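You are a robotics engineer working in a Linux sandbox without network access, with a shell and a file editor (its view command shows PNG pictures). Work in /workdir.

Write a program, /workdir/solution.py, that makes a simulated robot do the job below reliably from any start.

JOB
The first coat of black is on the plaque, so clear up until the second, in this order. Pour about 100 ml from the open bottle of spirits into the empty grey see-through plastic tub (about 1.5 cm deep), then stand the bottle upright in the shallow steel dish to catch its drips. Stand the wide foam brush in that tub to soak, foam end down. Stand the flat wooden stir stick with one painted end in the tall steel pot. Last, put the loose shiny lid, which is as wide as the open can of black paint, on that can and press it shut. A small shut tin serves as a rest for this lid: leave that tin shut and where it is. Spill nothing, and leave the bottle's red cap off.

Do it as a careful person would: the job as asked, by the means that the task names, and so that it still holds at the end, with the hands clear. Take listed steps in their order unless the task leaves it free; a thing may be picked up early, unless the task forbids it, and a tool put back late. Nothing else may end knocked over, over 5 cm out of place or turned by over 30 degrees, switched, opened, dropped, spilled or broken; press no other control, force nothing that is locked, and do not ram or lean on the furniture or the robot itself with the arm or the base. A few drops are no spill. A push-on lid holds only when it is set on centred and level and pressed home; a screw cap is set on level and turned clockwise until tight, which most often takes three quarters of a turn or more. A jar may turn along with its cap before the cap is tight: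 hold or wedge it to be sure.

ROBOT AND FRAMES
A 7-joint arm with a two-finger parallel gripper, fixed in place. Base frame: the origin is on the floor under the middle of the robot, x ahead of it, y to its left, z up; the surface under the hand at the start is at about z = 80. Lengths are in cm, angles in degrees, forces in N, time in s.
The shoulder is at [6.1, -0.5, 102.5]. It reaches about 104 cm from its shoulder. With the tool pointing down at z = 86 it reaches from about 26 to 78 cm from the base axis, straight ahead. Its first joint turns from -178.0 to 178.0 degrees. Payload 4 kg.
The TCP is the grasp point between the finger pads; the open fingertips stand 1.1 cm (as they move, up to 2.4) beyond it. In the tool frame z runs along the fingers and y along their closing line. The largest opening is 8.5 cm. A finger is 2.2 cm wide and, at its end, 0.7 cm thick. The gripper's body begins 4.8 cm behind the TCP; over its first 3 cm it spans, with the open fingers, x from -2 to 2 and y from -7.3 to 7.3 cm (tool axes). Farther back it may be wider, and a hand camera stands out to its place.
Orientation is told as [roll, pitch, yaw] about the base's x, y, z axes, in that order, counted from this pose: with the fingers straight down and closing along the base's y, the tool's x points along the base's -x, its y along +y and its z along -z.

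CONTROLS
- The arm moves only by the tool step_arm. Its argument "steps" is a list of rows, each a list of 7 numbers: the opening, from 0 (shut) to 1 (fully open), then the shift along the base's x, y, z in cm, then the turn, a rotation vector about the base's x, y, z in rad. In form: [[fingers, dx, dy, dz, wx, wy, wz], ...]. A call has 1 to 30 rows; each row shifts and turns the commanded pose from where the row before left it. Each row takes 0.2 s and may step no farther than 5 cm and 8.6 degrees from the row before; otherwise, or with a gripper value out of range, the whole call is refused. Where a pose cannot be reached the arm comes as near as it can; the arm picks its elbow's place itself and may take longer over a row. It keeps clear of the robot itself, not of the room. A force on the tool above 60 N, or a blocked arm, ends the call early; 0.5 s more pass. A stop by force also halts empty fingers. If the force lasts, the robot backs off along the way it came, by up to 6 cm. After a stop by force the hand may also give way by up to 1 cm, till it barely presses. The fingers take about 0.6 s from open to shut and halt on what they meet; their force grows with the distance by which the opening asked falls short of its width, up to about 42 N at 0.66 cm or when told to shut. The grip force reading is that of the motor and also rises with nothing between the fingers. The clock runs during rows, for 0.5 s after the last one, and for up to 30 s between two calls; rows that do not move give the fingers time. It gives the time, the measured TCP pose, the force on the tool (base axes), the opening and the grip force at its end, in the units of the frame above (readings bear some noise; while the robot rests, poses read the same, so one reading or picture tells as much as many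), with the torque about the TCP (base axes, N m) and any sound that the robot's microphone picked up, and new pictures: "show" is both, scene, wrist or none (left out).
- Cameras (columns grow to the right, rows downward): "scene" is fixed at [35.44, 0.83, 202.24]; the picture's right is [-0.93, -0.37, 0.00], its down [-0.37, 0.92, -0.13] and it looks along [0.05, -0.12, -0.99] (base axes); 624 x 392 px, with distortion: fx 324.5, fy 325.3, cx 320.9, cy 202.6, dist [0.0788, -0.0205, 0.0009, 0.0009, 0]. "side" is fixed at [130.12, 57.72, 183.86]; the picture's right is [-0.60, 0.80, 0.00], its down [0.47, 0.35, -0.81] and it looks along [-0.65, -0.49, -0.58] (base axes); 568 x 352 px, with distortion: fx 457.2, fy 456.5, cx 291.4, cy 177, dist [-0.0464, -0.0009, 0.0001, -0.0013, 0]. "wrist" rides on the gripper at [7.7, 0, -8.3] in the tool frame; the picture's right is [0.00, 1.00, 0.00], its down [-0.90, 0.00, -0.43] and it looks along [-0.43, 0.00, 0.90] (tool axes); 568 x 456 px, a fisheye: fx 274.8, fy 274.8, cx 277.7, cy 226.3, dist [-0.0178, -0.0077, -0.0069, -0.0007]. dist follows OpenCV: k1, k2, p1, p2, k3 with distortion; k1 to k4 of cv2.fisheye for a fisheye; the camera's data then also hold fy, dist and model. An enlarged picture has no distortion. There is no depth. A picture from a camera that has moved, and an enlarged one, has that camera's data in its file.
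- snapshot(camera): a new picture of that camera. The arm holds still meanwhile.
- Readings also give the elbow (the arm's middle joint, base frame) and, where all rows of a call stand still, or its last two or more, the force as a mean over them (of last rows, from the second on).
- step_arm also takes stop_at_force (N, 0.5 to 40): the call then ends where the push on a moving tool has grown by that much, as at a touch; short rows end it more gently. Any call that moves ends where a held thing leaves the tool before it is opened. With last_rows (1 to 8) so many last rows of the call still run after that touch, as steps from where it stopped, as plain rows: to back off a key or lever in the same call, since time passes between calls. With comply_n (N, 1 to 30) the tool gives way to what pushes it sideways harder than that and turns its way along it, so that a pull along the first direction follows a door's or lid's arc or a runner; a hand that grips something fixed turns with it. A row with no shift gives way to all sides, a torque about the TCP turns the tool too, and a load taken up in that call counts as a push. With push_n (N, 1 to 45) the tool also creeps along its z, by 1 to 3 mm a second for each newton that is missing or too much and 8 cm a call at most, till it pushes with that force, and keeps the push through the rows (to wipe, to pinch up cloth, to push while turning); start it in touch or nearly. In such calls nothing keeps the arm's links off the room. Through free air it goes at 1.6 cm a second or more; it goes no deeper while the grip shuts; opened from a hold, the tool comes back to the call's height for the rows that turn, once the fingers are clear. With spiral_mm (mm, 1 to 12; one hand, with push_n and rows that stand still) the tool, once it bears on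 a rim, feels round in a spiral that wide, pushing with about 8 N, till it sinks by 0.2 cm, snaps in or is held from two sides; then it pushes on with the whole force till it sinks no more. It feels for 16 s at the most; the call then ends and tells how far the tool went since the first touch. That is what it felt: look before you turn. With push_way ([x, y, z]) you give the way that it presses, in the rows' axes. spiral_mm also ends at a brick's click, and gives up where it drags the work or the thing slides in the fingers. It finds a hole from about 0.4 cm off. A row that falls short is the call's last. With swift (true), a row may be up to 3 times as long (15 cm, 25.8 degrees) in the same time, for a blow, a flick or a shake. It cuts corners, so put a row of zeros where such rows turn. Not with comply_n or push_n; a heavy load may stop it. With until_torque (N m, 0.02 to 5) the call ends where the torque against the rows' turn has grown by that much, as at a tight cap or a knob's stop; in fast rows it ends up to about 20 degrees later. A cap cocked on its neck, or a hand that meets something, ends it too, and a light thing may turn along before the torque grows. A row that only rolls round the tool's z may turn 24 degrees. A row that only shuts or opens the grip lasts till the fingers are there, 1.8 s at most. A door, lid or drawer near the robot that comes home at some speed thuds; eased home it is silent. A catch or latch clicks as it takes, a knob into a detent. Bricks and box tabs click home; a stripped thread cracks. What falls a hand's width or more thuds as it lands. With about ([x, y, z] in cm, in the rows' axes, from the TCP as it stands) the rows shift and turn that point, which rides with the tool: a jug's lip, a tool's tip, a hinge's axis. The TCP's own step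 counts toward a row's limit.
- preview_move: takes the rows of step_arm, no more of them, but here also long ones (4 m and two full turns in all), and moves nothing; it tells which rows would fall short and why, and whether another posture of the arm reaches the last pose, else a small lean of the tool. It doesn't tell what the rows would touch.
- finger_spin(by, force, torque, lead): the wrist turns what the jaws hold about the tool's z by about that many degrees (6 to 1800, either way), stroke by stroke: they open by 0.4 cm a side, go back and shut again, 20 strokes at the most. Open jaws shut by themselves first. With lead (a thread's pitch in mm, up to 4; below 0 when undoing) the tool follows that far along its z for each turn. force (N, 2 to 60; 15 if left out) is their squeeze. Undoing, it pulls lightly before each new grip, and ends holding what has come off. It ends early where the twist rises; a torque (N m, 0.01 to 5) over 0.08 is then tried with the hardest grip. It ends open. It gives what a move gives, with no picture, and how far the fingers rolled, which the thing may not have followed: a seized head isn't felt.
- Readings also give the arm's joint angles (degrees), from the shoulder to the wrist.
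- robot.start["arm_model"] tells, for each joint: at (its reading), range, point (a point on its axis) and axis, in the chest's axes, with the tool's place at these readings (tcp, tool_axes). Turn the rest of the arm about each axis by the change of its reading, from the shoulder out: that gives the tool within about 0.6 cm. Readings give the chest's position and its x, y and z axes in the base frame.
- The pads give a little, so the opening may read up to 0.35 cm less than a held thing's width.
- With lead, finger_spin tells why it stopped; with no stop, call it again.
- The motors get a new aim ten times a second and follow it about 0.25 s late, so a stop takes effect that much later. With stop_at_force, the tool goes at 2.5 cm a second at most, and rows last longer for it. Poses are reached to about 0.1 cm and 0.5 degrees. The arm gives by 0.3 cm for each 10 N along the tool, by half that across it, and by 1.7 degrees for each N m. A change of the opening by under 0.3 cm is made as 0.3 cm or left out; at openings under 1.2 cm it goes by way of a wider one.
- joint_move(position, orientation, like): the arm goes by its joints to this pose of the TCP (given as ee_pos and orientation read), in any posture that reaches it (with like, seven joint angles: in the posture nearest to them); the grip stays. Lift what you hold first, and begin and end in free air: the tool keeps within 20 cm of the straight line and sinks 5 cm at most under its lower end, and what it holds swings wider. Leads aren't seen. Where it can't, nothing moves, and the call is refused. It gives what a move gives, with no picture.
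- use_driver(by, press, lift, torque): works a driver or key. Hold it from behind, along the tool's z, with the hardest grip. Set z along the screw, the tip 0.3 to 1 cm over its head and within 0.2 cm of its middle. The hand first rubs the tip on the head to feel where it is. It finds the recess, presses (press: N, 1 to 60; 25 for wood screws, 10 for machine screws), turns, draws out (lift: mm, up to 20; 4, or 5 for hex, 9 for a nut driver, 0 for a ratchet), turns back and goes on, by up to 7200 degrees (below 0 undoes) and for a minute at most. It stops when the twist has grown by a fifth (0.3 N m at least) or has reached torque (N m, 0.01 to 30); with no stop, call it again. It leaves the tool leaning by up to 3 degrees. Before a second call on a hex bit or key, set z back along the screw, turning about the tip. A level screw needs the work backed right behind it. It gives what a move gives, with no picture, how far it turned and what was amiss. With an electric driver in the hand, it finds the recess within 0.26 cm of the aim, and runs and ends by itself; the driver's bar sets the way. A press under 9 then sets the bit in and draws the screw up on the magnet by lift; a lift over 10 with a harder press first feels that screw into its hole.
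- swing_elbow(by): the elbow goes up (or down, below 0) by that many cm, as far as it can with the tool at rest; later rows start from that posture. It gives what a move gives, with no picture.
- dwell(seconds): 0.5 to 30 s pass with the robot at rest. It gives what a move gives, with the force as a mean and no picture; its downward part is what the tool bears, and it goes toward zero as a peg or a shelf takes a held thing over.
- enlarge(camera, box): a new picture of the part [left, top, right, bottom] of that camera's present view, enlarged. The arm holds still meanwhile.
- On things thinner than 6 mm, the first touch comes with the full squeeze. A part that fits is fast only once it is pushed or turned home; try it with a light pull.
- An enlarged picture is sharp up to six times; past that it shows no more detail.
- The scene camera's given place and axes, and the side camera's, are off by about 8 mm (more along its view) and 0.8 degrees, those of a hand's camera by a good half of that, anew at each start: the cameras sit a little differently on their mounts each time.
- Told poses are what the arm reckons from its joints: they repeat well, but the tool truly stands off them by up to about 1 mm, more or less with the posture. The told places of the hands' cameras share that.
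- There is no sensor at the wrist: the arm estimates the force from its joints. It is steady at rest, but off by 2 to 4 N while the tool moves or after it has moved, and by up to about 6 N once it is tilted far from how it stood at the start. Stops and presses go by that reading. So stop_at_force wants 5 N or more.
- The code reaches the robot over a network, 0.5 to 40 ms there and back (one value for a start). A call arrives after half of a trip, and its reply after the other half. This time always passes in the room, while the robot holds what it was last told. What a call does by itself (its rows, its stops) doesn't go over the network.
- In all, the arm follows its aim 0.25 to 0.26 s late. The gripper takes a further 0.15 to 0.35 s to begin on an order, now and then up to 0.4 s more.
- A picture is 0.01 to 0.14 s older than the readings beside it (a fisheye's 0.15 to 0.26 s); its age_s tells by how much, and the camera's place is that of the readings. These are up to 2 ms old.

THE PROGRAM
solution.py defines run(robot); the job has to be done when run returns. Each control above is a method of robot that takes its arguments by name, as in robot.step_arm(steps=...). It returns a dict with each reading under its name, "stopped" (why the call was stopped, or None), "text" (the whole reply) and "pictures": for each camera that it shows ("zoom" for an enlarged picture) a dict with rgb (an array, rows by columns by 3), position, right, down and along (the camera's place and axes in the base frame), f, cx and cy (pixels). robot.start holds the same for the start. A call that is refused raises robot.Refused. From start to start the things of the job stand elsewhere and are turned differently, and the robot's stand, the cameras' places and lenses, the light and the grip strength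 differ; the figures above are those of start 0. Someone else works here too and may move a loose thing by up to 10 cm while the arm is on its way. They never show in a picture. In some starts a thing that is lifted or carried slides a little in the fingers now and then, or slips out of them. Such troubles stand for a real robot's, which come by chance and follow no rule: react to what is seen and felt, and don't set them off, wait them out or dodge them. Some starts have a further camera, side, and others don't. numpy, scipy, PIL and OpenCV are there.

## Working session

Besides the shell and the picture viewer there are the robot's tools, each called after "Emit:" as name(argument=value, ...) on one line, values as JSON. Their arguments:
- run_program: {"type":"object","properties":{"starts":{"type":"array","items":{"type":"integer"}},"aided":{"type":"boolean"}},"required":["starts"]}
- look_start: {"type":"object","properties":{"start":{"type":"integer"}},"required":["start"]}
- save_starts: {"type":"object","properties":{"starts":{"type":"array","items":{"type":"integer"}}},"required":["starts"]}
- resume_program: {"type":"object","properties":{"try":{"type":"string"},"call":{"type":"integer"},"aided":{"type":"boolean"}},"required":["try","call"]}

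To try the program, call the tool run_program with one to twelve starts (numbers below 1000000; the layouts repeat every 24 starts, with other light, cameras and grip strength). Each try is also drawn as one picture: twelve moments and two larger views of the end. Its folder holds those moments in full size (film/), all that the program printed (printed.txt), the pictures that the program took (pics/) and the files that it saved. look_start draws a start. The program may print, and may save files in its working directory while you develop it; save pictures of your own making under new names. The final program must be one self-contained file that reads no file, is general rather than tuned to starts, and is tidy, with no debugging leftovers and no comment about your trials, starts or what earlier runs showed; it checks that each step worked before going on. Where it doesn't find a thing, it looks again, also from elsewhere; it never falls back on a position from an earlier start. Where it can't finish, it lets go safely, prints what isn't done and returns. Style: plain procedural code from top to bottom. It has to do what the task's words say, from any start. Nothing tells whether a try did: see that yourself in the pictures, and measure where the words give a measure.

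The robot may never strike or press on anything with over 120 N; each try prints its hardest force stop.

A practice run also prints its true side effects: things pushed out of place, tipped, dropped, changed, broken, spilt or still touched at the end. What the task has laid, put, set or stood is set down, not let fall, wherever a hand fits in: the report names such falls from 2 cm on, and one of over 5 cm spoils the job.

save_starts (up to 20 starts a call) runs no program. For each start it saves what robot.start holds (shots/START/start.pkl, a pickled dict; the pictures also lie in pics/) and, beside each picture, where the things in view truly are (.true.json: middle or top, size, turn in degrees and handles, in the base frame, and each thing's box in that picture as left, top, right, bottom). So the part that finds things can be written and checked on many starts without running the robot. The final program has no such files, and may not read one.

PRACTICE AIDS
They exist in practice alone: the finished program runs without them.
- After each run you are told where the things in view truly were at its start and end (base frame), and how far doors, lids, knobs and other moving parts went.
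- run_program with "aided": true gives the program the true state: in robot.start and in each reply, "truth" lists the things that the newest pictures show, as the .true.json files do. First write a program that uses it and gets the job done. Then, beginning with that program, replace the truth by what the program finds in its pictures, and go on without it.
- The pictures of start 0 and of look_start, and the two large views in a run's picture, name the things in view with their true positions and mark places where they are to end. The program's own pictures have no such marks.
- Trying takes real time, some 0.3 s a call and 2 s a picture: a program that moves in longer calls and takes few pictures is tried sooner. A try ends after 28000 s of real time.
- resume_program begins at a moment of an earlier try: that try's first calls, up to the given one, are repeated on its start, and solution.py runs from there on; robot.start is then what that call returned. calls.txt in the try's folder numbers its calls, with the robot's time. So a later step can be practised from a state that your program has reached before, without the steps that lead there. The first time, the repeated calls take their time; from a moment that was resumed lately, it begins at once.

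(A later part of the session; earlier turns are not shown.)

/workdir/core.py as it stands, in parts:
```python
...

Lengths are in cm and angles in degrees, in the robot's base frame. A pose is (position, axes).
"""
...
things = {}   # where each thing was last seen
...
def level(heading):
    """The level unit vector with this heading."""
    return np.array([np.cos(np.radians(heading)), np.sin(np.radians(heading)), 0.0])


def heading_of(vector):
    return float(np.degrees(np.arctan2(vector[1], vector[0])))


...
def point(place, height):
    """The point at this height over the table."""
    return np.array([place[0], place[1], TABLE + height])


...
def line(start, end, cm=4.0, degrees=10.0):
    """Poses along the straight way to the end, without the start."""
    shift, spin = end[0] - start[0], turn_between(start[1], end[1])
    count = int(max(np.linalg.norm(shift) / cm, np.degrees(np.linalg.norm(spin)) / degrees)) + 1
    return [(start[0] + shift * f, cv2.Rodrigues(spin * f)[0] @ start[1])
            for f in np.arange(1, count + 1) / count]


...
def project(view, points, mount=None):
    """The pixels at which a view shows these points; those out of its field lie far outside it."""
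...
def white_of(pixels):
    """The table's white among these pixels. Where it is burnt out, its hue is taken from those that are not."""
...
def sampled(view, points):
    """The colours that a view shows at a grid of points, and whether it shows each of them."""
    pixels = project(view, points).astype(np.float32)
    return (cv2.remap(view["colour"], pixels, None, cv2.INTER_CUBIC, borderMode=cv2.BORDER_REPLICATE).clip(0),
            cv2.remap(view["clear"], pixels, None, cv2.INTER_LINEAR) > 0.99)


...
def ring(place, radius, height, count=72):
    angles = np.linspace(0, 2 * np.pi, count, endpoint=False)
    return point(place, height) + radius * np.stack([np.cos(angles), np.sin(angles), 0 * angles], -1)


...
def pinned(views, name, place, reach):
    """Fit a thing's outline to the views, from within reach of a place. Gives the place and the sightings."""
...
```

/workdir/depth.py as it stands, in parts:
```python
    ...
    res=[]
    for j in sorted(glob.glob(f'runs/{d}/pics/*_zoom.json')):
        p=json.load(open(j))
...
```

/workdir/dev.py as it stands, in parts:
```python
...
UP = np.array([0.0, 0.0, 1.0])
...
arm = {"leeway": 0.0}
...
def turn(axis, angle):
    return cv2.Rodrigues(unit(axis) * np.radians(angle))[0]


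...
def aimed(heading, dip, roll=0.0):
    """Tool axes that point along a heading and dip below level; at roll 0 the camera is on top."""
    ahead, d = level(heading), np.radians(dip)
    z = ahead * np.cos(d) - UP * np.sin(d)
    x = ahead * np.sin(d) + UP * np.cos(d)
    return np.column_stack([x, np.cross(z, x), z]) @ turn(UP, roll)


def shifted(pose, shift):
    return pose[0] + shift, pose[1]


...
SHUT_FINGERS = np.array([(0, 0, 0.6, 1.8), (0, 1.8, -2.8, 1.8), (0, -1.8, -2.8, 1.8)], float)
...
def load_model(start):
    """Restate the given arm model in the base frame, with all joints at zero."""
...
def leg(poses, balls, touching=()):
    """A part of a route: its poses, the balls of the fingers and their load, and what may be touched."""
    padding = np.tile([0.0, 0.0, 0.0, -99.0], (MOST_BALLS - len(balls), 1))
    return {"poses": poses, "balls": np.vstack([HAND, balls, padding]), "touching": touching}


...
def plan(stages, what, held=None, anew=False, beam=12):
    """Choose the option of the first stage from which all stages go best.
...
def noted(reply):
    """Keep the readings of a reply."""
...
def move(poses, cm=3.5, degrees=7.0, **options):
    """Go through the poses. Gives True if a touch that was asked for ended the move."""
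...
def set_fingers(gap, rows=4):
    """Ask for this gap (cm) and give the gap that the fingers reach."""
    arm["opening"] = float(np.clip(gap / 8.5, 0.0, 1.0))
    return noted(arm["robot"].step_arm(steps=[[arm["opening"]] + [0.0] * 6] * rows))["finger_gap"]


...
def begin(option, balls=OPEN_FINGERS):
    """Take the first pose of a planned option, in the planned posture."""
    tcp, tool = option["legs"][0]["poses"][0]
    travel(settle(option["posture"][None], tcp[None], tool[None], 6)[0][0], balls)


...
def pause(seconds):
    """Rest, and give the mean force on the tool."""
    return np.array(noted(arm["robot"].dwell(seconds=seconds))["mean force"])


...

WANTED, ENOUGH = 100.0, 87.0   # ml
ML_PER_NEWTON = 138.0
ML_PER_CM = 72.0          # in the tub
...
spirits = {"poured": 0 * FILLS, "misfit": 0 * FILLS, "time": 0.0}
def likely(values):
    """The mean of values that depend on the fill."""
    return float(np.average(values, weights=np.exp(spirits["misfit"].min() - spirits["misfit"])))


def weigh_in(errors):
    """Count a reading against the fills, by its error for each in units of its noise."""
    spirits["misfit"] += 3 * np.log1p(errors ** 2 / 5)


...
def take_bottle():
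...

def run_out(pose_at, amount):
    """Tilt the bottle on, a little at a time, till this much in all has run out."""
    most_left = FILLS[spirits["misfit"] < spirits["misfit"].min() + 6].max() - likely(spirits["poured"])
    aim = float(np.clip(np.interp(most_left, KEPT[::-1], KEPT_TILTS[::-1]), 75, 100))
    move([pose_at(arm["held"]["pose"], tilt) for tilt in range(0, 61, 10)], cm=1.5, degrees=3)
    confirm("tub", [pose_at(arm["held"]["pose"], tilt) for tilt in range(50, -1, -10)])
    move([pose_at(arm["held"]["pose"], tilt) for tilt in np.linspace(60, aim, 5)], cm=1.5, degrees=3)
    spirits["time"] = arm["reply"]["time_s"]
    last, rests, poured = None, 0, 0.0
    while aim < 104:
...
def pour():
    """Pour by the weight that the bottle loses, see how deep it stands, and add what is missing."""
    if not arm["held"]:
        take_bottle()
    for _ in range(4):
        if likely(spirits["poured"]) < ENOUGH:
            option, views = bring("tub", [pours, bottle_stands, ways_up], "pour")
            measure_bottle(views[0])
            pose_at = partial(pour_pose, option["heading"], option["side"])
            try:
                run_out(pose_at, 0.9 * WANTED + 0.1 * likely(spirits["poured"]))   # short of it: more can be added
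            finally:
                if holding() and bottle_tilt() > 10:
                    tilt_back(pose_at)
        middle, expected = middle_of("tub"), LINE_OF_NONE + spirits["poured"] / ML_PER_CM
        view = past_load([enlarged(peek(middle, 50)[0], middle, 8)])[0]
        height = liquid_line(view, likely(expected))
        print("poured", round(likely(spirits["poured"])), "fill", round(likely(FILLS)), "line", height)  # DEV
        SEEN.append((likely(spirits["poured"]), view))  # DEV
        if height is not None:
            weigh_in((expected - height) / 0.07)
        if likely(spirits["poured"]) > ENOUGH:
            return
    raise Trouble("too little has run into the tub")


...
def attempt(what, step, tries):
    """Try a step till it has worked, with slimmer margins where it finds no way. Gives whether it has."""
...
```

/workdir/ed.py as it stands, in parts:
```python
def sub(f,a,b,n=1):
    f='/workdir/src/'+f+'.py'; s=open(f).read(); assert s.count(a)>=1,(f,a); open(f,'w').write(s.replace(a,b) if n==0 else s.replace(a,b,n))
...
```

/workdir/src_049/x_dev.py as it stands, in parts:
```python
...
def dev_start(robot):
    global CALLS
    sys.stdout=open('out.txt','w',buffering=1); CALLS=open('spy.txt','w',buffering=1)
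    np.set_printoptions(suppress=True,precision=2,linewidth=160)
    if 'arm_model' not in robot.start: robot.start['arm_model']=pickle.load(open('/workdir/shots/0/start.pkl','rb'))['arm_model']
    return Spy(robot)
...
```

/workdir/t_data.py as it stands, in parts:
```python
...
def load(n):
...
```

View /tmp/d049.png

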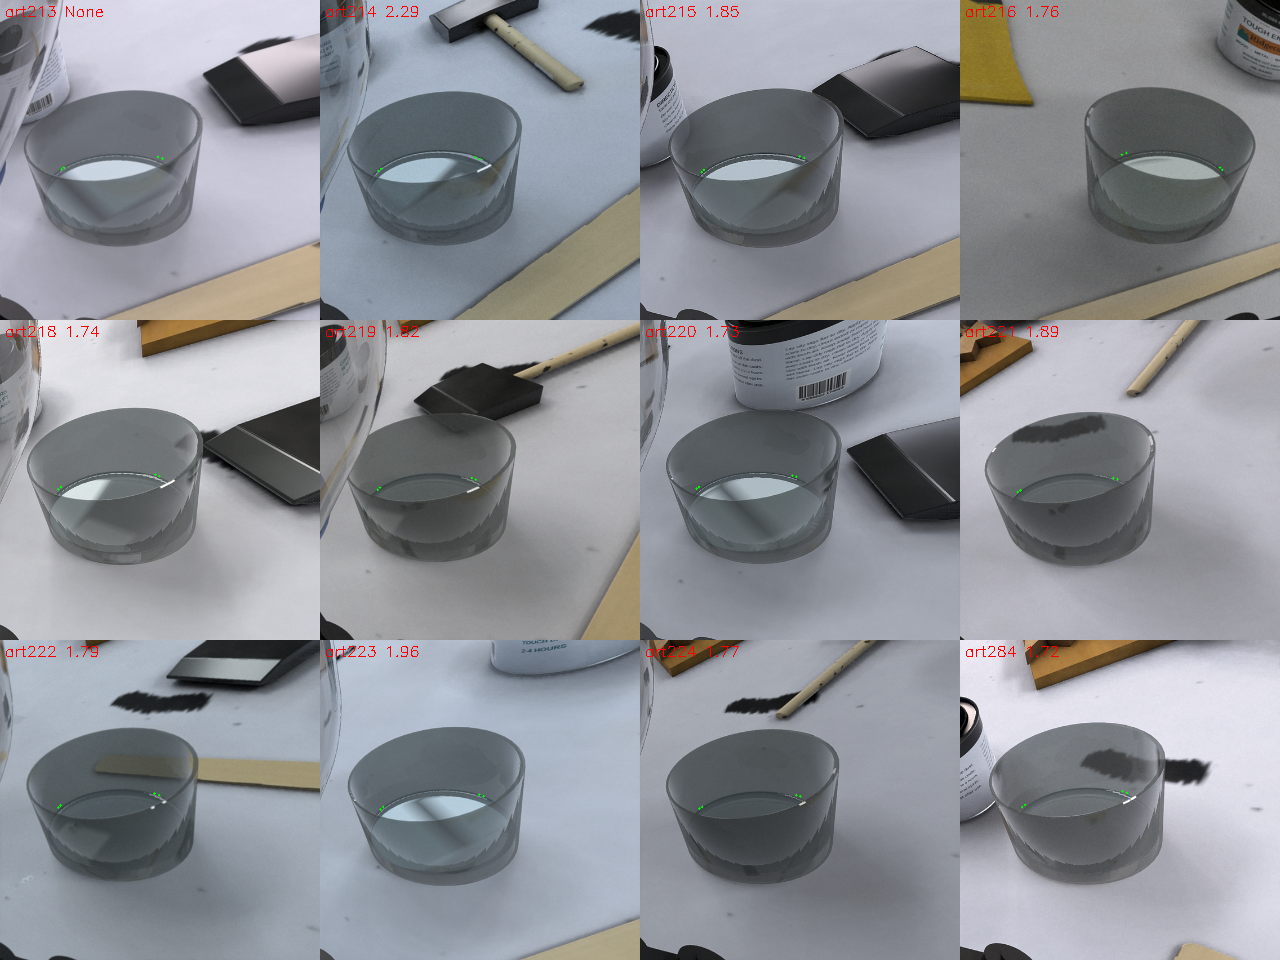

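```bash
cd /workdir && cat > depth2.py <<'EOF'
import sys, glob, json, numpy as np, cv2
from PIL import Image
from scipy import ndimage
import core as S
rows=[]
for arg in sys.argv[2:]:
    d,xy=arg.split(':'); S.things['tub']=np.array([float(v) for v in xy.split(',')])
    j=[j for j in sorted(glob.glob(f'runs/{d}/pics/*_zoom.json')) if json.load(open(j))['position'][2]<150][-1]
    p=json.load(open(j))
    rgb=np.array(Image.open(j[:-5]+'.png').convert('RGB')).astype(np.float32)
    view=dict(p,camera='wrist',position=np.array(p['position']),axes=np.array([p[k] for k in('right','down','along')]),clear=np.ones(rgb.shape[:2],np.float32))
    white=S.white_of(rgb.reshape(-1,3)); view['colour']=rgb/white
    place,sights=S.pinned([view],'tub',S.things['tub'],1.5)
    print(d,place-S.things['tub'],[round(s['score'],2) for s in sights])
    eye=view['position']; heights=np.arange(0.5,4.5,0.03)
    outwards=np.array([S.level(S.heading_of(place-eye[:2])+a) for a in range(-50,51)])
    wall=S.point(place,0)+4.77*outwards+heights[:,None,None]*S.UP
    colour,shown=S.sampled(view,wall)
    mouth=wall+(eye-wall)*(80+9.45-wall[...,2:])/(eye[2]-wall[...,2:])
    shown&=np.linalg.norm(mouth[...,:2]-place,axis=2)<4.57
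    steps=ndimage.gaussian_filter(np.log(colour[...,0]+0.05),(2.5,3),order=(1,0))
    strength=(np.tanh(steps/0.02)*shown).sum(1).clip(0)/np.maximum(shown.sum(1),40)
    e=(strength==ndimage.maximum_filter(strength,5))&(strength>0.1)
    print([(round(h,2),round(s,2)) for h,s in zip(heights[e],strength[e])])
    un=cv2.resize((colour[::-1]*300).clip(0,255).astype(np.uint8),(404,536),interpolation=cv2.INTER_CUBIC)
    for h in (1,1.5,2,2.5,3):
        y=int((heights[-1]-h)/0.03*4); cv2.line(un,(0,y),(25,y),(0,255,0),1); cv2.putText(un,str(h),(28,y+4),0,.45,(0,255,0),1)
    im=rgb.astype(np.uint8).copy()
    for r,h in((4.97,9.45),):
        for q in S.project(view,S.ring(place,r,h,40)): cv2.circle(im,tuple(int(v) for v in q),1,(255,0,0),-1)
    im=cv2.resize(im,(536,536))
    rows.append(np.hstack([im,un]))
Image.fromarray(np.vstack(rows)).save(sys.argv[1])
EOF
python depth2.py /tmp/d2.png 049_start213:61.1,16.7 049_start214:60.5,-24
```

```text
049_start213 [-0.0069127  -1.24676371] [0.2]
[(np.float64(1.13), np.float64(0.29)), (np.float64(1.55), np.float64(0.27)), (np.float64(2.0), np.float64(0.23))]
049_start214 [-0.36119872 -0.22564019] [0.3]
[(np.float64(1.76), np.float64(0.99)), (np.float64(2.27), np.float64(0.97))]
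```

View /tmp/d2.png

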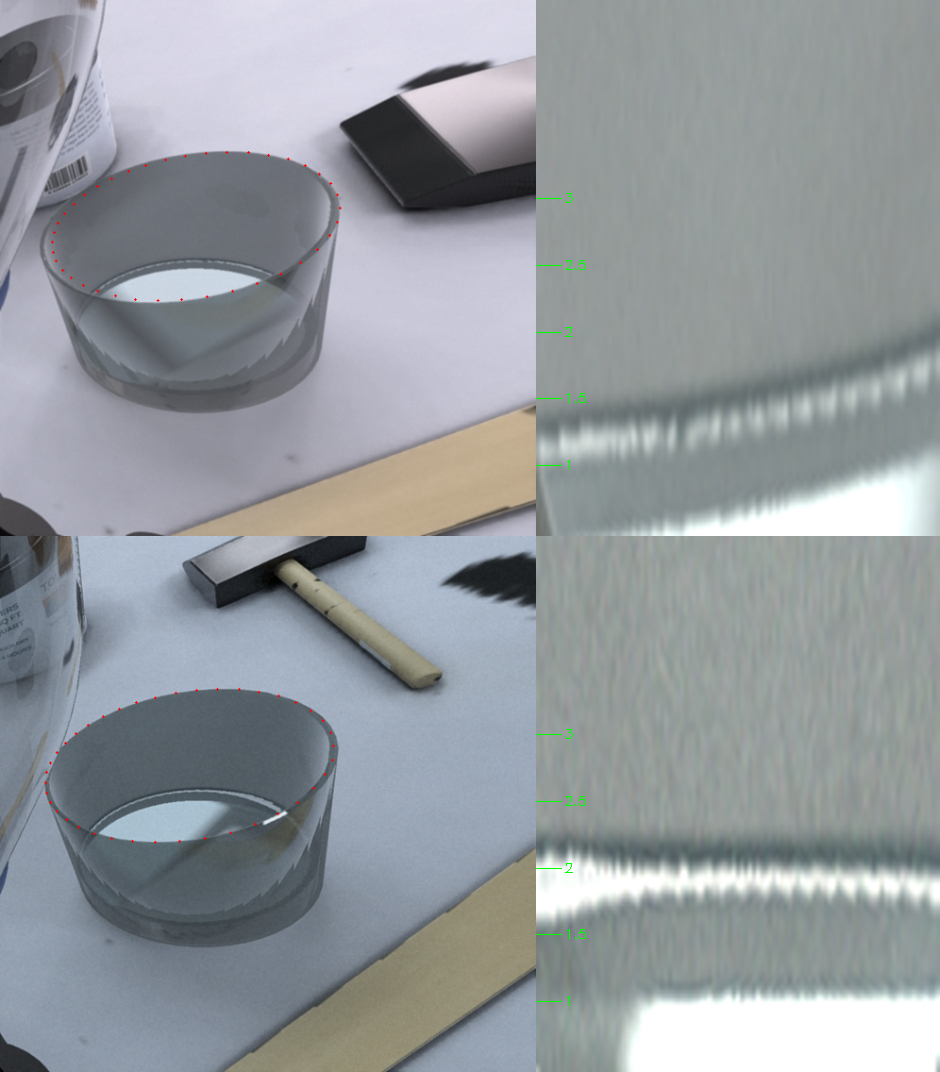

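```bash
cd /workdir && cat src/e20.py; cat src/e19.py; for d in runs/03[1-9]* runs/04[0-8]*; do [ -f $d/out.txt ] && grep -q "^poured" $d/out.txt && echo "$(basename $d) $(grep '^poured' $d/out.txt | awk '{printf "%s/%s/%.0f ", $2,$4,($6-0.49)*72}')"; done | awk '{printf "%-62s", $0; if (NR%2==0) print ""}'
```

```text
def resumed(robot):
    import glob
    L=[(np.linalg.norm(pickle.load(open(f,'rb'))[5]['pose'][0]-robot.start['ee_pos']),f) for f in glob.glob('/workdir/runs/0[3-9][3-9]*/state_*.pkl')+glob.glob('/workdir/runs/0[4-9]*/state_*.pkl')]
    print(sorted(L)[:2],robot.start['ee_pos']); f=min(L)[1]; S=pickle.load(open(f,'rb'))
    print('state',f)
    for d,s in zip((things,in_way,mounts,seen,spirits,arm),S): d.update(s)
    if len(S)>6: astray.update(S[6])
    arm['robot']=robot; noted(robot.start)
def run(robot):
    import traceback
    robot=dev_start(robot)
    try:
        resumed(robot)
        m=middle_of('tub'); V=peek(m,50); z=past_load([enlarged(V[0],m,8)])[0]; print('line',liquid_line(z,2.0))
        def dumps(*_):
            out=[]
            for h in range(0,360,30):
                for sd in (-1,1):
                    for hh in (25,40):
                      for ax in (0,90,180,270):
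                        hold=point(things['tub']+4.9*level(h)[:2],8.5),aimed(h+90*sd,90); up=shifted(hold,hh*UP)
                        tips=[(up[0],turn(level(h+ax),a)@up[1]) for a in range(-10,-111,-10)]
                        out.append({'hold':hold,'up':up,'tips':tips,'legs':[leg([up]+line(up,hold)+line(hold,up)+tips,SHUT_FINGERS,['tub'])]})
            return out
        o=plan([dumps],'dump',anew=True); set_fingers(3); begin(o); move([o['hold']],cm=2); set_fingers(0); move([o['up']],cm=2); move(o['tips'],degrees=4); pause(8)
    except Exception: print(traceback.format_exc()[-1500:])
real_run=run
def run(robot):
    import traceback
    robot=dev_start(robot)
    print('cameras',list(robot.start['pictures']))
    if int(np.asarray(robot.start['pictures']['wrist']['rgb']).sum())%2: robot.start['pictures'].pop('side',None); print('NO SIDE')
    def wrap(name):
        f=globals()[name]
        def g(*a,**k):
            t=time.process_time(); CALLS.write(f'# {name} {a[:1] if a and isinstance(a[0],str) else ""}\n')
            r=f(*a,**k)
            if name=='plan': print('plan',a[1],round(r['total'],1),'idx',r['index'],f'{time.process_time()-t:.1f}s')
            if name=='survey': print({k:(np.round(v,2) if k not in BARS else v) for k,v in things.items()},mounts['wrist'],len(in_way['boards']))
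            if name=='peek': print('peeked',a[0])
            pickle.dump((things,in_way,mounts,seen,spirits,{k:v for k,v in arm.items() if k not in('robot','reply')},astray),open(f'state_{robot.n}.pkl','wb')) if name in STEPS else 0
            return r
        globals()[name]=g
    STEPS=('survey','pour','stand_bottle','stand_long','lay_lid','recover')
    for n in STEPS+('plan','peek','find','approach','bring','press_lid','grasp'): wrap(n)
    try: real_run(robot)
    except Exception: print(traceback.format_exc()[-1500:])
031_start105 104/272/88                                       031_start106 102/258/105                                      
031_start107 102/263/103                                      031_start109 103/267/97                                       
031_start110 105/383/99                                       031_start111 102/360/86                                       
031_start112 103/292/97                                       031_start113 103/292/91                                       
031_start114 104/285/103                                      031_start116 103/344/89                                       
032_start122 100/259/94                                       032_start129 101/242/102                                      
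032_start130 100/282/105                                      032_start131 102/260/102                                      
032_start132 99/334/110                                       032_start133 100/343/108                                      
032_start134 100/313/114                                      032_start135 101/260/121                                      
032_start136 100/349/100                                      032_start137 101/345/95                                       
032_start138 101/250/102                                      032_start140 100/316/108                                      
033_start135 99/300/78 97/284/91                              033_start136 98/338/107                                       
033_start141 98/324/95                                        033_start142 96/240/94                                        
033_start143 97/279/110                                       033_start144 99/334/102                                       
033_start146 99/312/126                                       033_start147 97/315/91                                        
033_start148 97/255/94                                        033_start149 97/294/102                                       
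033_start150 98/301/102                                       033_start151 97/274/100                                       
037_start164 92/287/107                                       037_start165 90/244/88                                        
037_start166 92/266/82 99/258/97                              037_start167 90/248/103                                       
037_start168 92/274/93                                        037_start170 92/337/91                                        
037_start171 90/263/92                                        037_start172 90/319/92                                        
037_start173 91/328/106                                       037_start174 91/262/104                                       
037_start175 90/295/95                                        037_start176 96/310/89                                        
040_start132 92/349/92                                        040_start167 92/258/103                                       
040_start181 90/244/93                                        040_start182 90/317/88                                        
040_start183 90/331/80 98/323/89                              040_start184 92/314/106                                       
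040_start185 93/260/107                                       040_start186 90/246/99                                        
040_start187 90/317/79 98/307/98                              040_start188 90/257/84 102/252/99                             
040_start189 90/263/94                                        040_start190 89/286/95                                        
041_start167 92/253/102                                       041_start183 90/313/87                                        
041_start187 92/299/96                                        041_start191 91/285/112                                       
041_start192 95/310/103                                       041_start194 89/321/85 99/317/96                              
041_start195 90/283/95                                        041_start196 91/283/90                                        
041_start197 91/249/104                                       041_start198 90/319/89                                        
041_start199 91/294/93                                        041_start200 90/359/80 98/350/97                              
048_start1004 92/318/102                                      048_start1018 95/340/73 98/324/93                             
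048_start1019 91/256/111                                      048_start1021 90/280/82 99/273/99                             
048_start1028 90/348/93                                       048_start1034 92/332/86                                       
048_start1049 91/288/88                                       048_start1053 89/306/96                                       
048_start1056 90/290/94                                       048_start1062 91/321/105                                      
048_start1068 92/234/97                                       048_start1071 90/327/91                                       
```

```bash
cd /workdir && sed -n 70,175p runs/049_start214/calls.txt | tr '\n' ';'
```

```text
70 119.2 s dwell;71 119.2 s snapshot;72 120.2 s step_arm;73 121.2 s dwell;74 122.2 s dwell;75 123.2 s dwell;76 124.2 s dwell;77 124.2 s snapshot;78 125.2 s step_arm;79 126.2 s dwell;80 127.2 s dwell;81 128.2 s dwell;82 129.2 s dwell;83 129.2 s snapshot;84 130.3 s step_arm;85 131.3 s dwell;86 132.3 s dwell;87 133.3 s dwell;88 134.3 s dwell;89 134.3 s snapshot;90 135.3 s step_arm;91 136.3 s dwell;92 137.3 s dwell;93 138.3 s dwell;94 139.3 s dwell;95 139.3 s snapshot;96 140.3 s step_arm;97 141.3 s dwell;98 142.3 s dwell;99 143.3 s dwell;100 144.3 s dwell;101 144.4 s snapshot;102 145.4 s step_arm;103 146.4 s dwell;104 147.4 s dwell;105 148.4 s dwell;106 149.4 s dwell;107 149.4 s snapshot;108 150.4 s step_arm;109 151.4 s dwell;110 152.4 s dwell;111 153.4 s dwell;112 154.4 s dwell;113 155.4 s dwell;114 156.4 s dwell;115 157.4 s dwell;116 158.4 s dwell;117 159.4 s dwell;118 160.4 s dwell;119 161.4 s dwell;120 165.8 s step_arm;121 165.8 s snapshot;122 169.1 s step_arm;123 170.1 s dwell;124 170.1 s snapshot;125 170.2 s snapshot;126 170.3 s snapshot;127 170.3 s enlarge;128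 174.2 s step_arm;129 175.2 s dwell;130 175.2 s snapshot;131 175.2 s snapshot;132 175.3 s snapshot;133 176.6 s step_arm;134 177.3 s step_arm;135 178.6 s step_arm;136 179.6 s dwell;137 179.6 s snapshot;138 179.7 s snapshot;139 179.7 s snapshot;140 183.4 s step_arm;141 185.1 s step_arm;142 186.8 s step_arm;143 188.9 s step_arm;144 190.0 s dwell;145 190.0 s snapshot;146 190.0 s snapshot;147 190.1 s snapshot;148 214.4 s dwell;149 214.4 s snapshot;150 214.5 s snapshot;151 214.5 s snapshot;152 231.1 s step_arm;153 233.1 s joint_move;154 236.1 s joint_move;155 239.2 s joint_move;156 242.7 s joint_move;157 243.7 s dwell;158 243.8 s snapshot;159 243.8 s snapshot;160 243.9 s snapshot;161 249.3 s step_arm;162 250.3 s dwell;163 250.3 s snapshot;164 250.4 s snapshot;165 250.4 s snapshot;166 253.6 s step_arm;167 256.0 s step_arm;168 256.9 s step_arm;169 259.0 s step_arm;170 261.1 s step_arm;171 261.1 s snapshot;172 267.6 s step_arm;173 268.6 s dwell;174 268.6 s snapshot;175 268.6 s snapshot;
```

```bash
cd /workdir && grep -E "^  pour|^poured" runs/048_start1018/out.txt | tail -42 | cut -c1-110; grep -n "" runs/049_start215/calls.txt | sed -n 235,345p | cut -d: -f2 | tr '\n' ';'; ls runs/049_start215/pics | grep wrist.png | tr '\n' ' '
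```

```text
  pour 80.0 80.2 125.4 [-1.65  1.72 -2.59] [  1.   4. 316.]
  pour 80.0 80.2 126.4 [-1.66  1.7  -2.57] [  1.   2. 316.]
  pour 80.0 80.2 127.4 [-1.65  1.68 -2.58] [  0.   0. 299.]
  pour 80.0 80.2 128.4 [-1.65  1.68 -2.59] [  0.   0. 294.]
  pour 82.0 82.1 130.5 [-1.58  1.89 -2.59] [  1.   5. 294.]
  pour 82.0 82.1 131.5 [-1.59  1.9  -2.59] [  0.   1. 271.]
  pour 82.0 82.1 132.5 [-1.56  1.91 -2.59] [  0.   0. 268.]
  pour 82.0 82.1 133.6 [-1.61  1.94 -2.6 ] [  0.   0. 266.]
  pour 84.0 83.9 135.6 [-2.01  2.5  -2.63] [  1.   5. 266.]
  pour 84.0 83.9 136.7 [-1.99  2.52 -2.61] [  1.   2. 262.]
  pour 84.0 83.9 137.7 [-2.02  2.49 -2.61] [  1.   1. 251.]
  pour 84.0 83.9 138.7 [-2.01  2.51 -2.61] [  1.   1. 248.]
  pour 86.0 85.8 140.8 [-1.58  3.03 -2.42] [  2.   9. 248.]
  pour 86.0 85.8 141.8 [-1.57  3.   -2.39] [  4.   8. 262.]
  pour 86.0 85.8 142.8 [-1.59  3.   -2.36] [  9.  11. 296.]
  pour 86.0 85.8 143.8 [-1.59  3.   -2.34] [ 12.  10. 310.]
  pour 88.0 88.1 145.9 [-2.53  1.51 -2.57] [ 23.  52. 310.]
  pour 88.0 88.1 146.9 [-2.57  1.51 -2.49] [ 40.  52. 339.]
  pour 88.0 88.1 147.9 [-2.6   1.53 -2.4 ] [ 52.  43. 342.]
  pour 88.0 88.1 148.9 [-2.59  1.53 -2.35] [ 59.  35. 341.]
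  pour 88.0 88.1 149.9 [-2.59  1.55 -2.29] [ 67.  29. 342.]
  pour 88.0 88.1 151.0 [-2.59  1.58 -2.26] [ 72.  23. 341.]
  pour 88.0 88.1 152.0 [-2.58  1.6  -2.26] [ 75.  18. 340.]
  pour 88.4 88.1 154.0 [-2.6   1.66 -2.31] [ 81.  12. 340.]
  pour 88.4 88.1 155.1 [-2.6   1.63 -2.29] [ 84.  10. 340.]
  pour 88.4 88.1 156.1 [-2.59  1.66 -2.28] [ 86.   8. 340.]
  pour 88.4 88.1 157.1 [-2.57  1.68 -2.25] [ 87.   6. 340.]
  pour 88.8 88.6 159.2 [-2.87  1.63 -2.31] [ 92.  18. 340.]
poured 95 fill 340 line 1.5040785277880713
  pour 87.2 87.5 189.6 [-3.07  2.   -4.06] [ 79.   0. 324.]
  pour 87.2 87.5 190.6 [-3.07  1.99 -4.08] [ 79.   0. 324.]
  pour 87.2 87.5 191.6 [-3.08  1.97 -4.06] [ 79.   0. 324.]
  pour 87.2 87.5 192.6 [-3.07  1.95 -4.06] [ 79.   0. 324.]
  pour 88.3 88.5 194.7 [-2.95  1.67 -4.16] [ 81.   8. 324.]
  pour 88.3 88.5 195.7 [-2.96  1.7  -4.16] [ 82.   7. 324.]
  pour 88.3 88.5 196.7 [-2.97  1.7  -4.12] [ 84.   6. 324.]
  pour 88.3 88.5 197.7 [-3.    1.71 -4.14] [ 85.   4. 324.]
  pour 89.1 89.0 199.8 [-3.22  1.89 -4.09] [ 88.  16. 324.]
  pour 89.1 89.0 200.8 [-3.24  1.87 -4.06] [ 91.  13. 324.]
  pour 89.1 89.0 201.8 [-3.25  1.87 -4.05] [ 94.  11. 324.]
  pour 89.1 89.0 202.8 [-3.25  1.89 -4.02] [ 96.   9. 324.]
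poured 98 fill 324 line 1.7868031389492935
235 381.4 s joint_move;236 382.4 s dwell;237 382.4 s snapshot;238 382.5 s snapshot;239 382.6 s snapshot;240 386.4 s step_arm;241 387.4 s dwell;242 387.4 s snapshot;243 387.5 s snapshot;244 387.6 s snapshot;245 390.6 s step_arm;246 393.1 s step_arm;247 394.0 s step_arm;248 396.2 s step_arm;249 397.7 s step_arm;250 398.8 s dwell;251 400.9 s step_arm;252 401.9 s dwell;253 401.9 s snapshot;254 402.0 s snapshot;255 402.1 s snapshot;256 402.1 s snapshot;257 405.3 s joint_move;258 406.4 s dwell;259 406.4 s snapshot;260 406.4 s snapshot;261 406.5 s snapshot;262 411.7 s joint_move;263 414.4 s joint_move;264 417.0 s joint_move;265 418.0 s dwell;266 418.0 s snapshot;267 420.3 s joint_move;268 421.3 s dwell;269 421.3 s snapshot;270 423.7 s joint_move;271 424.7 s dwell;272 424.7 s snapshot;273 427.3 s joint_move;274 428.3 s dwell;275 428.3 s snapshot;276 430.5 s joint_move;277 433.0 s joint_move;278 434.1 s dwell;279 434.1 s snapshot;280 435.1 s dwell;281 435.1 s snapshot;282 435.2 s snapshot;283 466.2 s dwell;284 466.3 s snapshot;285 466.4 s snapshot;286 466.4 s snapshot;287 481.2 s step_arm;288 486.8 s joint_move;289 487.8 s dwell;290 487.9 s snapshot;291 487.9 s snapshot;292 488.0 s snapshot;293 491.9 s step_arm;294 492.9 s dwell;295 493.0 s snapshot;296 493.0 s snapshot;297 493.1 s snapshot;298 496.0 s step_arm;299 498.1 s step_arm;300 499.0 s step_arm;301 501.1 s step_arm;302 503.2 s step_arm;303 505.1 s step_arm;304 506.2 s dwell;305 508.3 s step_arm;306 509.3 s dwell;307 509.3 s snapshot;308 509.4 s snapshot;309 509.5 s snapshot;310 509.6 s snapshot;311 510.9 s joint_move;312 513.9 s joint_move;313 515.0 s dwell;314 515.0 s snapshot;315 515.0 s snapshot;316 515.1 s snapshot;317 518.8 s joint_move;318 523.6 s joint_move;319 524.6 s dwell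;320 524.6 s snapshot;321 526.9 s joint_move;322 528.0 s dwell;323 528.0 s snapshot;324 530.4 s joint_move;325 531.4 s dwell;326 531.4 s snapshot;327 533.7 s joint_move;328 534.8 s dwell;329 534.8 s snapshot;330 537.2 s joint_move;331 538.2 s dwell;332 538.2 s snapshot;333 539.3 s dwell;334 539.3 s snapshot;335 539.4 s snapshot;336 570.4 s dwell;337 570.4 s snapshot;338 570.5 s snapshot;339 570.6 s snapshot;340 587.4 s step_arm;341 592.4 s joint_move;342 593.5 s dwell;343 593.5 s snapshot;344 593.5 s snapshot;345 593.6 s snapshot;000_wrist.png 006_wrist.png 010_wrist.png 013_wrist.png 017_wrist.png 022_wrist.png 028_wrist.png 040_wrist.png 046_wrist.png 053_wrist.png 058_wrist.png 067_wrist.png 071_wrist.png 077_wrist.png 086_wrist.png 092_wrist.png 099_wrist.png 106_wrist.png 112_wrist.png 119_wrist.png 132_wrist.png 135_wrist.png 141_wrist.png 146_wrist.png 154_wrist.png 161_wrist.png 171_wrist.png 174_wrist.png 180_wrist.png 187_wrist.png 195_wrist.png 200_wrist.png 210_wrist.png 215_wrist.png 223_wrist.png 227_wrist.png 240_wrist.png 243_wrist.png 248_wrist.png 253_wrist.png 263_wrist.png 268_wrist.png 279_wrist.png 282_wrist.png 285_wrist.png 292_wrist.png 295_wrist.png 298_wrist.png 302_wrist.png 306_wrist.png 312_wrist.png 318_wrist.png 323_wrist.png 335_wrist.png 338_wrist.png 342_wrist.png 348_wrist.png 351_wrist.png 354_wrist.png 357_wrist.png 360_wrist.png 366_wrist.png 372_wrist.png 377_wrist.png 385_wrist.png 388_wrist.png 395_wrist.png 407_wrist.png 410_wrist.png 414_wrist.png 418_wrist.png 427_wrist.png 432_wrist.png 442_wrist.png 449_wrist.png 462_wrist.png 
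```

```bash
cd /workdir && python - <<'EOF'
from PIL import Image, ImageDraw
import json
ns=[248,253,263,302,306,312,323,360,366,372]
W=Image.new('RGB',(4*400,3*321))
for i,n in enumerate(ns):
    im=Image.open(f'runs/049_start215/pics/{n:03d}_wrist.png').convert('RGB').resize((400,321)); ImageDraw.Draw(im).text((4,4),str(n),fill=(255,0,0)); W.paste(im,(i%4*400,i//4*321))
    print(n,json.load(open(f'runs/049_start215/pics/{n:03d}_wrist.json'))['position'])
W.save('/tmp/m.png')
EOF
```

```text
248 [62.2, -19.61, 119.94]
253 [62.2, -19.61, 119.93]
263 [41.1, -28.92, 104.78]
302 [39.2, -33.16, 141.9]
306 [14.62, -40.45, 135.87]
312 [14.62, -40.45, 135.87]
323 [29.76, -37.07, 100.79]
360 [14.56, -40.5, 135.84]
366 [14.56, -40.49, 135.85]
372 [41.66, -25.57, 104.79]
```

View /tmp/m.png

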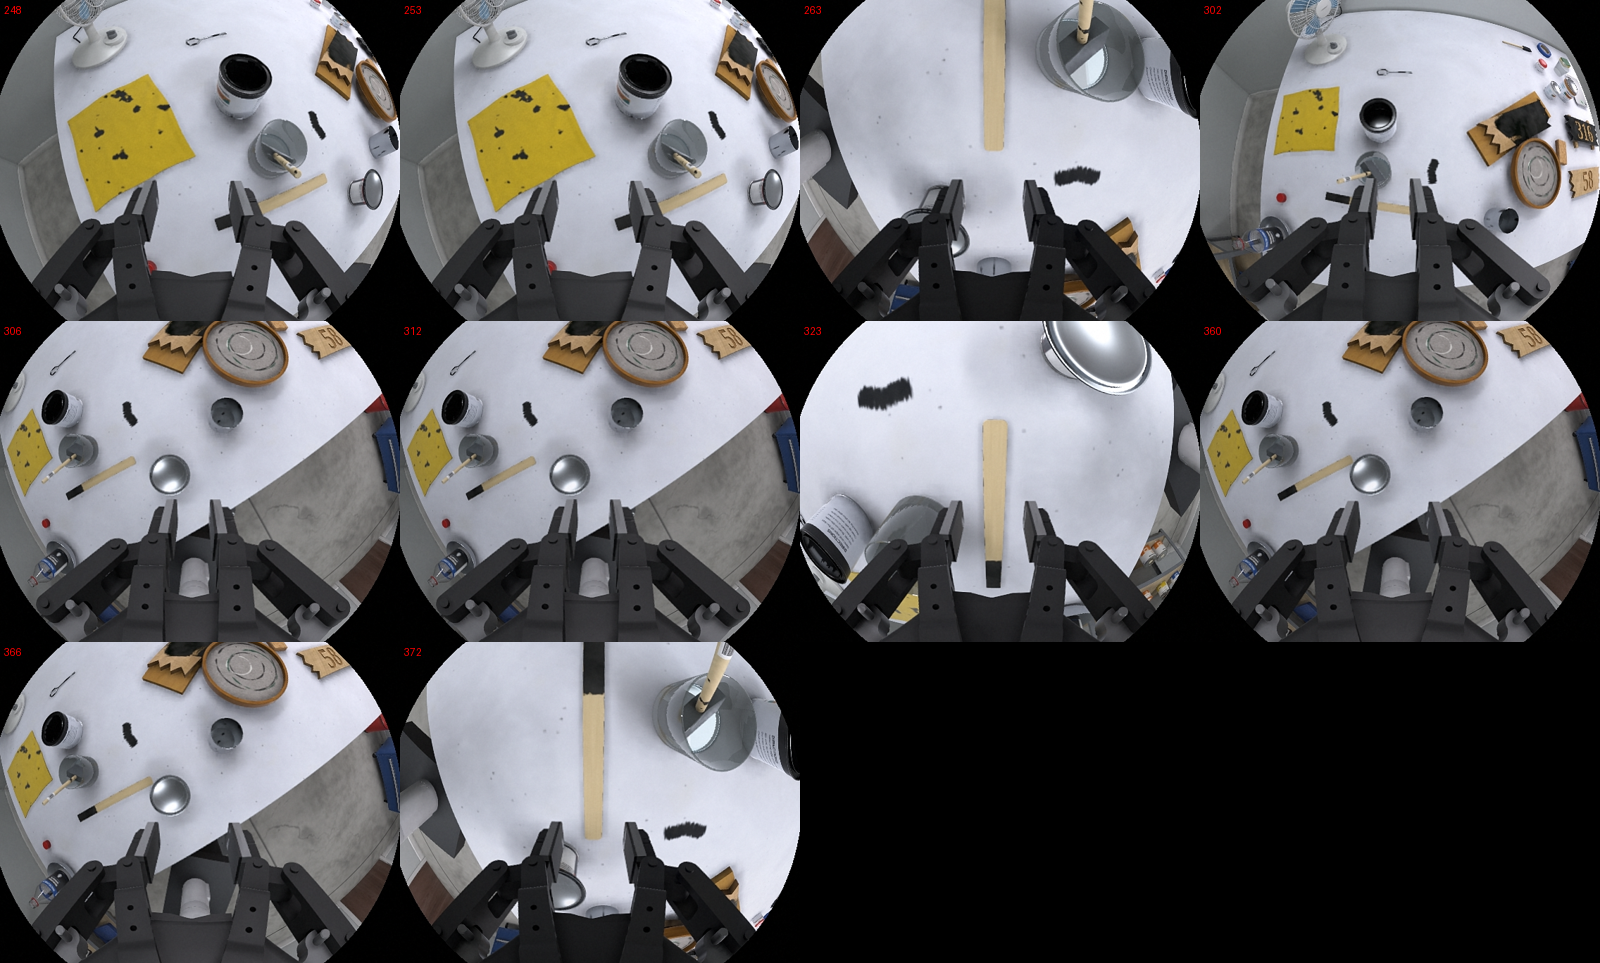

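```bash
cd /workdir && python - <<'EOF'
from ed import *
sub('f_2steps','''WANTED, ENOUGH = 100.0, 87.0   # ml
''','''WANTED, SHORTFALL = 100.0, 10.0   # ml, and by how much a pour may fall short of its aim
FIRST_GO = 68.0           # ml; the weight tells the amount only roughly, and more can be added
''')
sub('f_2steps','''    """Pour by the weight that the bottle loses, see how deep it stands, and add what is missing."""
    if not arm["held"]:
        take_bottle()
    for _ in range(4):
        if likely(spirits["poured"]) < ENOUGH:
''','''    """Pour most of it by the weight that the bottle loses, see how deep it stands, and add what is missing."""
    if not arm["held"]:
        take_bottle()
    for amount in (FIRST_GO, WANTED, WANTED, WANTED):
        if likely(spirits["poured"]) < amount - SHORTFALL:
''')
sub('f_2steps','''run_out(pose_at, 0.9 * WANTED + 0.1 * likely(spirits["poured"]))   # short of it: more can be added
''','''run_out(pose_at, amount)
''')
sub('f_2steps','''            weigh_in((expected - height) / 0.07)
        if likely(spirits["poured"]) > ENOUGH:
''','''            spirits["misfit"] *= 0.3   # the line counts for more than all earlier readings
            weigh_in((expected - height) / 0.07)
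        print("after line", round(likely(spirits["poured"])))  # DEV
        if likely(spirits["poured"]) >= WANTED - SHORTFALL:
''')
EOF
cat > src/e23.py <<'EOF'
def run(robot):
    import traceback
    robot=dev_start(robot)
    try:
        arm.update(robot=robot, held=None, opening=1.0, cameras=["wrist"] + [c for c in ("scene", "side") if c in robot.start["pictures"]])
        load_model(robot.start); noted(robot.start); arm["aim"] = arm["pose"]
        attempt("find",survey,2); attempt("pour",pour,6); attempt("stand",stand_bottle,6)
        def dumps(*_):
            out=[]
            for h in range(0,360,30):
                for sd in (-1,1):
                    for hh in (25,40):
                      for ax in (0,90,180,270):
                        hold=point(things['tub']+4.9*level(h)[:2],8.5),aimed(h+90*sd,90); up=shifted(hold,hh*UP)
                        tips=[(up[0],turn(level(h+ax),a)@up[1]) for a in range(-10,-111,-10)]
                        out.append({'hold':hold,'up':up,'tips':tips,'legs':[leg([up]+line(up,hold)+line(hold,up)+tips,SHUT_FINGERS,['tub'])]})
            return out
        o=plan([dumps],'dump',anew=True); set_fingers(3); begin(o); move([o['hold']],cm=2); set_fingers(0); move([o['up']],cm=2); move(o['tips'],degrees=4); pause(8)
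    except Exception: print(traceback.format_exc()[-1500:])
EOF
cat mk.sh; sed -n 1,99p src/x_dev.py | head -70; sh mk.sh src/e23.py
```

```text
cd /workdir; cat src/a_head.py src/b_arm.py $(ls src/c_*.py 2>/dev/null) src/d_bottle.py src/d_stand.py src/d_lid.py $(ls src/f_*.py 2>/dev/null) > core.py; cat core.py src/x_dev.py > dev.py
[ -n "$1" ] && cat dev.py $@ > solution.py; true

import pickle, sys, time, json, os
LOG=[]; TR={}
NAMES={'spirits bottle':'bottle','rinsing tub':'tub','steel parts dish':'dish','dish':'dish','brush pot':'pot','black enamel can':'can','black enamel can lid':'lid','small enamel tin':'tin','lid':'cap','wide foam brush':'brush','stir stick':'stick','turntable tray':'turntable'}
STD={'time_s','ee_pos','orientation','contact_force','ft_torque','finger_gap','gripper_force','joint angles','elbow','chest position','chest axes','truth','pictures','text','stopped','mean force',"joints allow a turn about the tool's z of"}
def eat(r):
    for t in r.get('truth') or []:
        TR[t['name']]=t
def truth_things(tr=None):
    for n,t in (tr or TR).items():
        k=NAMES.get(n)
        if k is None: continue
        c=np.array(t.get('centre') or t['top'],float)
        if k in('brush','stick'): things[k]={'middle':c[:2],'heading':t['yaw']}
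        elif k=='turntable': in_way['clutter']=[(c[0],c[1],13,87)]
        else: things[k]=c[:2]
    if 'lid' in things and 'tin' not in things: things['tin']=things['lid']
class Spy:
    def __init__(s,robot): s.r=robot; s.start=robot.start; s.Refused=robot.Refused; s.n=0; eat(robot.start)
    def __getattr__(s,name):
        def f(**kw):
            try: r=getattr(s.r,name)(**kw)
            except s.Refused as e: CALLS.write(f'REFUSED {name} {str(kw)[:400]} {e}\n'); raise
            s.n+=1; eat(r)
            LOG.append((s.n,name,kw,{k:v for k,v in r.items() if k!='pictures'}))
            if 'ee_pos' in r:
                ex={k[:90]:str(v)[:120] for k,v in r.items() if k not in STD}
                CALLS.write(f"{s.n} {name} t={r['time_s']} p={r['ee_pos']} o={r['orientation']} F={r.get('mean force',r['contact_force'])} gap={r['finger_gap']} g={r['gripper_force']} q={[round(x) for x in r['joint angles']]} {r['stopped'] or ''} {ex or ''}\n")
            return r
        return f
def dev_start(robot):
    global CALLS
    sys.stdout=open('out.txt','w',buffering=1); CALLS=open('spy.txt','w',buffering=1)
    np.set_printoptions(suppress=True,precision=2,linewidth=160)
    if 'arm_model' not in robot.start: robot.start['arm_model']=pickle.load(open('/workdir/shots/0/start.pkl','rb'))['arm_model']
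    return Spy(robot)
def dev_setup(robot):
    robot=dev_start(robot); arm['robot']=robot; load_model(robot.start); noted(robot.start); arm['aim']=arm['pose']; arm['opening']=1.0 if robot.start['gripper_force']<5 and robot.start['finger_gap']>.5 else 0.0
    return robot
def dump(): pickle.dump(LOG,open('log.pkl','wb'))
def brief(tag=''):
    r=arm['reply']; print(tag,r['time_s'],r['ee_pos'],'F',r.get('mean force',r['contact_force']),'T',r['ft_torque'],'gap',r['finger_gap'],r['gripper_force'],r['stopped'] or '',{k:v for k,v in r.items() if k not in STD} or '')
def dproject(c,P):
    d=np.asarray(P,float)-c['position']; x,y,z=d@c['right'],d@c['down'],d@c['along']
    x,y=x/z,y/z; r2=x*x+y*y; k=c.get('dist')
    if c.get('model')=='fisheye':
        r=np.sqrt(r2)+1e-9; t=np.arctan(r); s=t*(1+k[0]*t**2+k[1]*t**4+k[2]*t**6+k[3]*t**8)/r; x,y=x*s,y*s
    elif k is not None:
        s=1+k[0]*r2+k[1]*r2**2+k[4]*r2**3; x,y=x*s+2*k[2]*x*y+k[3]*(r2+2*x*x),y*s+k[2]*(r2+2*y*y)+2*k[3]*x*y
    return np.stack([c['cx']+c['f']*x,c['cy']+c.get('fy',c['f'])*y],-1)
def snap(c='wrist'): return arm['robot'].snapshot(camera=c)['pictures'][c]
FIX={}
def dzoom(name,P,half):
    if name=='wrist': c=snap()
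    else:
        if name not in FIX: FIX[name]=snap(name)
        c=FIX[name]
    u,v=dproject(c,P); h=half*c['f']/np.linalg.norm(np.array(P)-c['position']); H,W=c['rgb'].shape[:2]
    try: return arm['robot'].enlarge(camera=name,box=[int(max(0,u-h)),int(max(0,v-h*.7)),int(min(W,u+h)),int(min(H,v+h*.7))])['pictures']['zoom']
    except arm['robot'].Refused as e: print('zoom refused',e)
def offline(n):
    import glob
    s=pickle.load(open(f'/workdir/shots/{n}/start.pkl','rb')); tr={}
    for m in (n,n+24,n-24):
        for f in glob.glob(f'/workdir/shots/{m}/pics/*true.json'):
            for t in json.load(open(f))['things']: tr.setdefault(t['name'],t)
    things.clear(); in_way.clear(); load_model(s); noted(s); arm['aim']=arm['pose']; truth_things(tr)
    if 'lid' not in things: things['lid']=things['tin']=np.array([26.9,-26.9])
    return s,tr
def loadpic(f):
```

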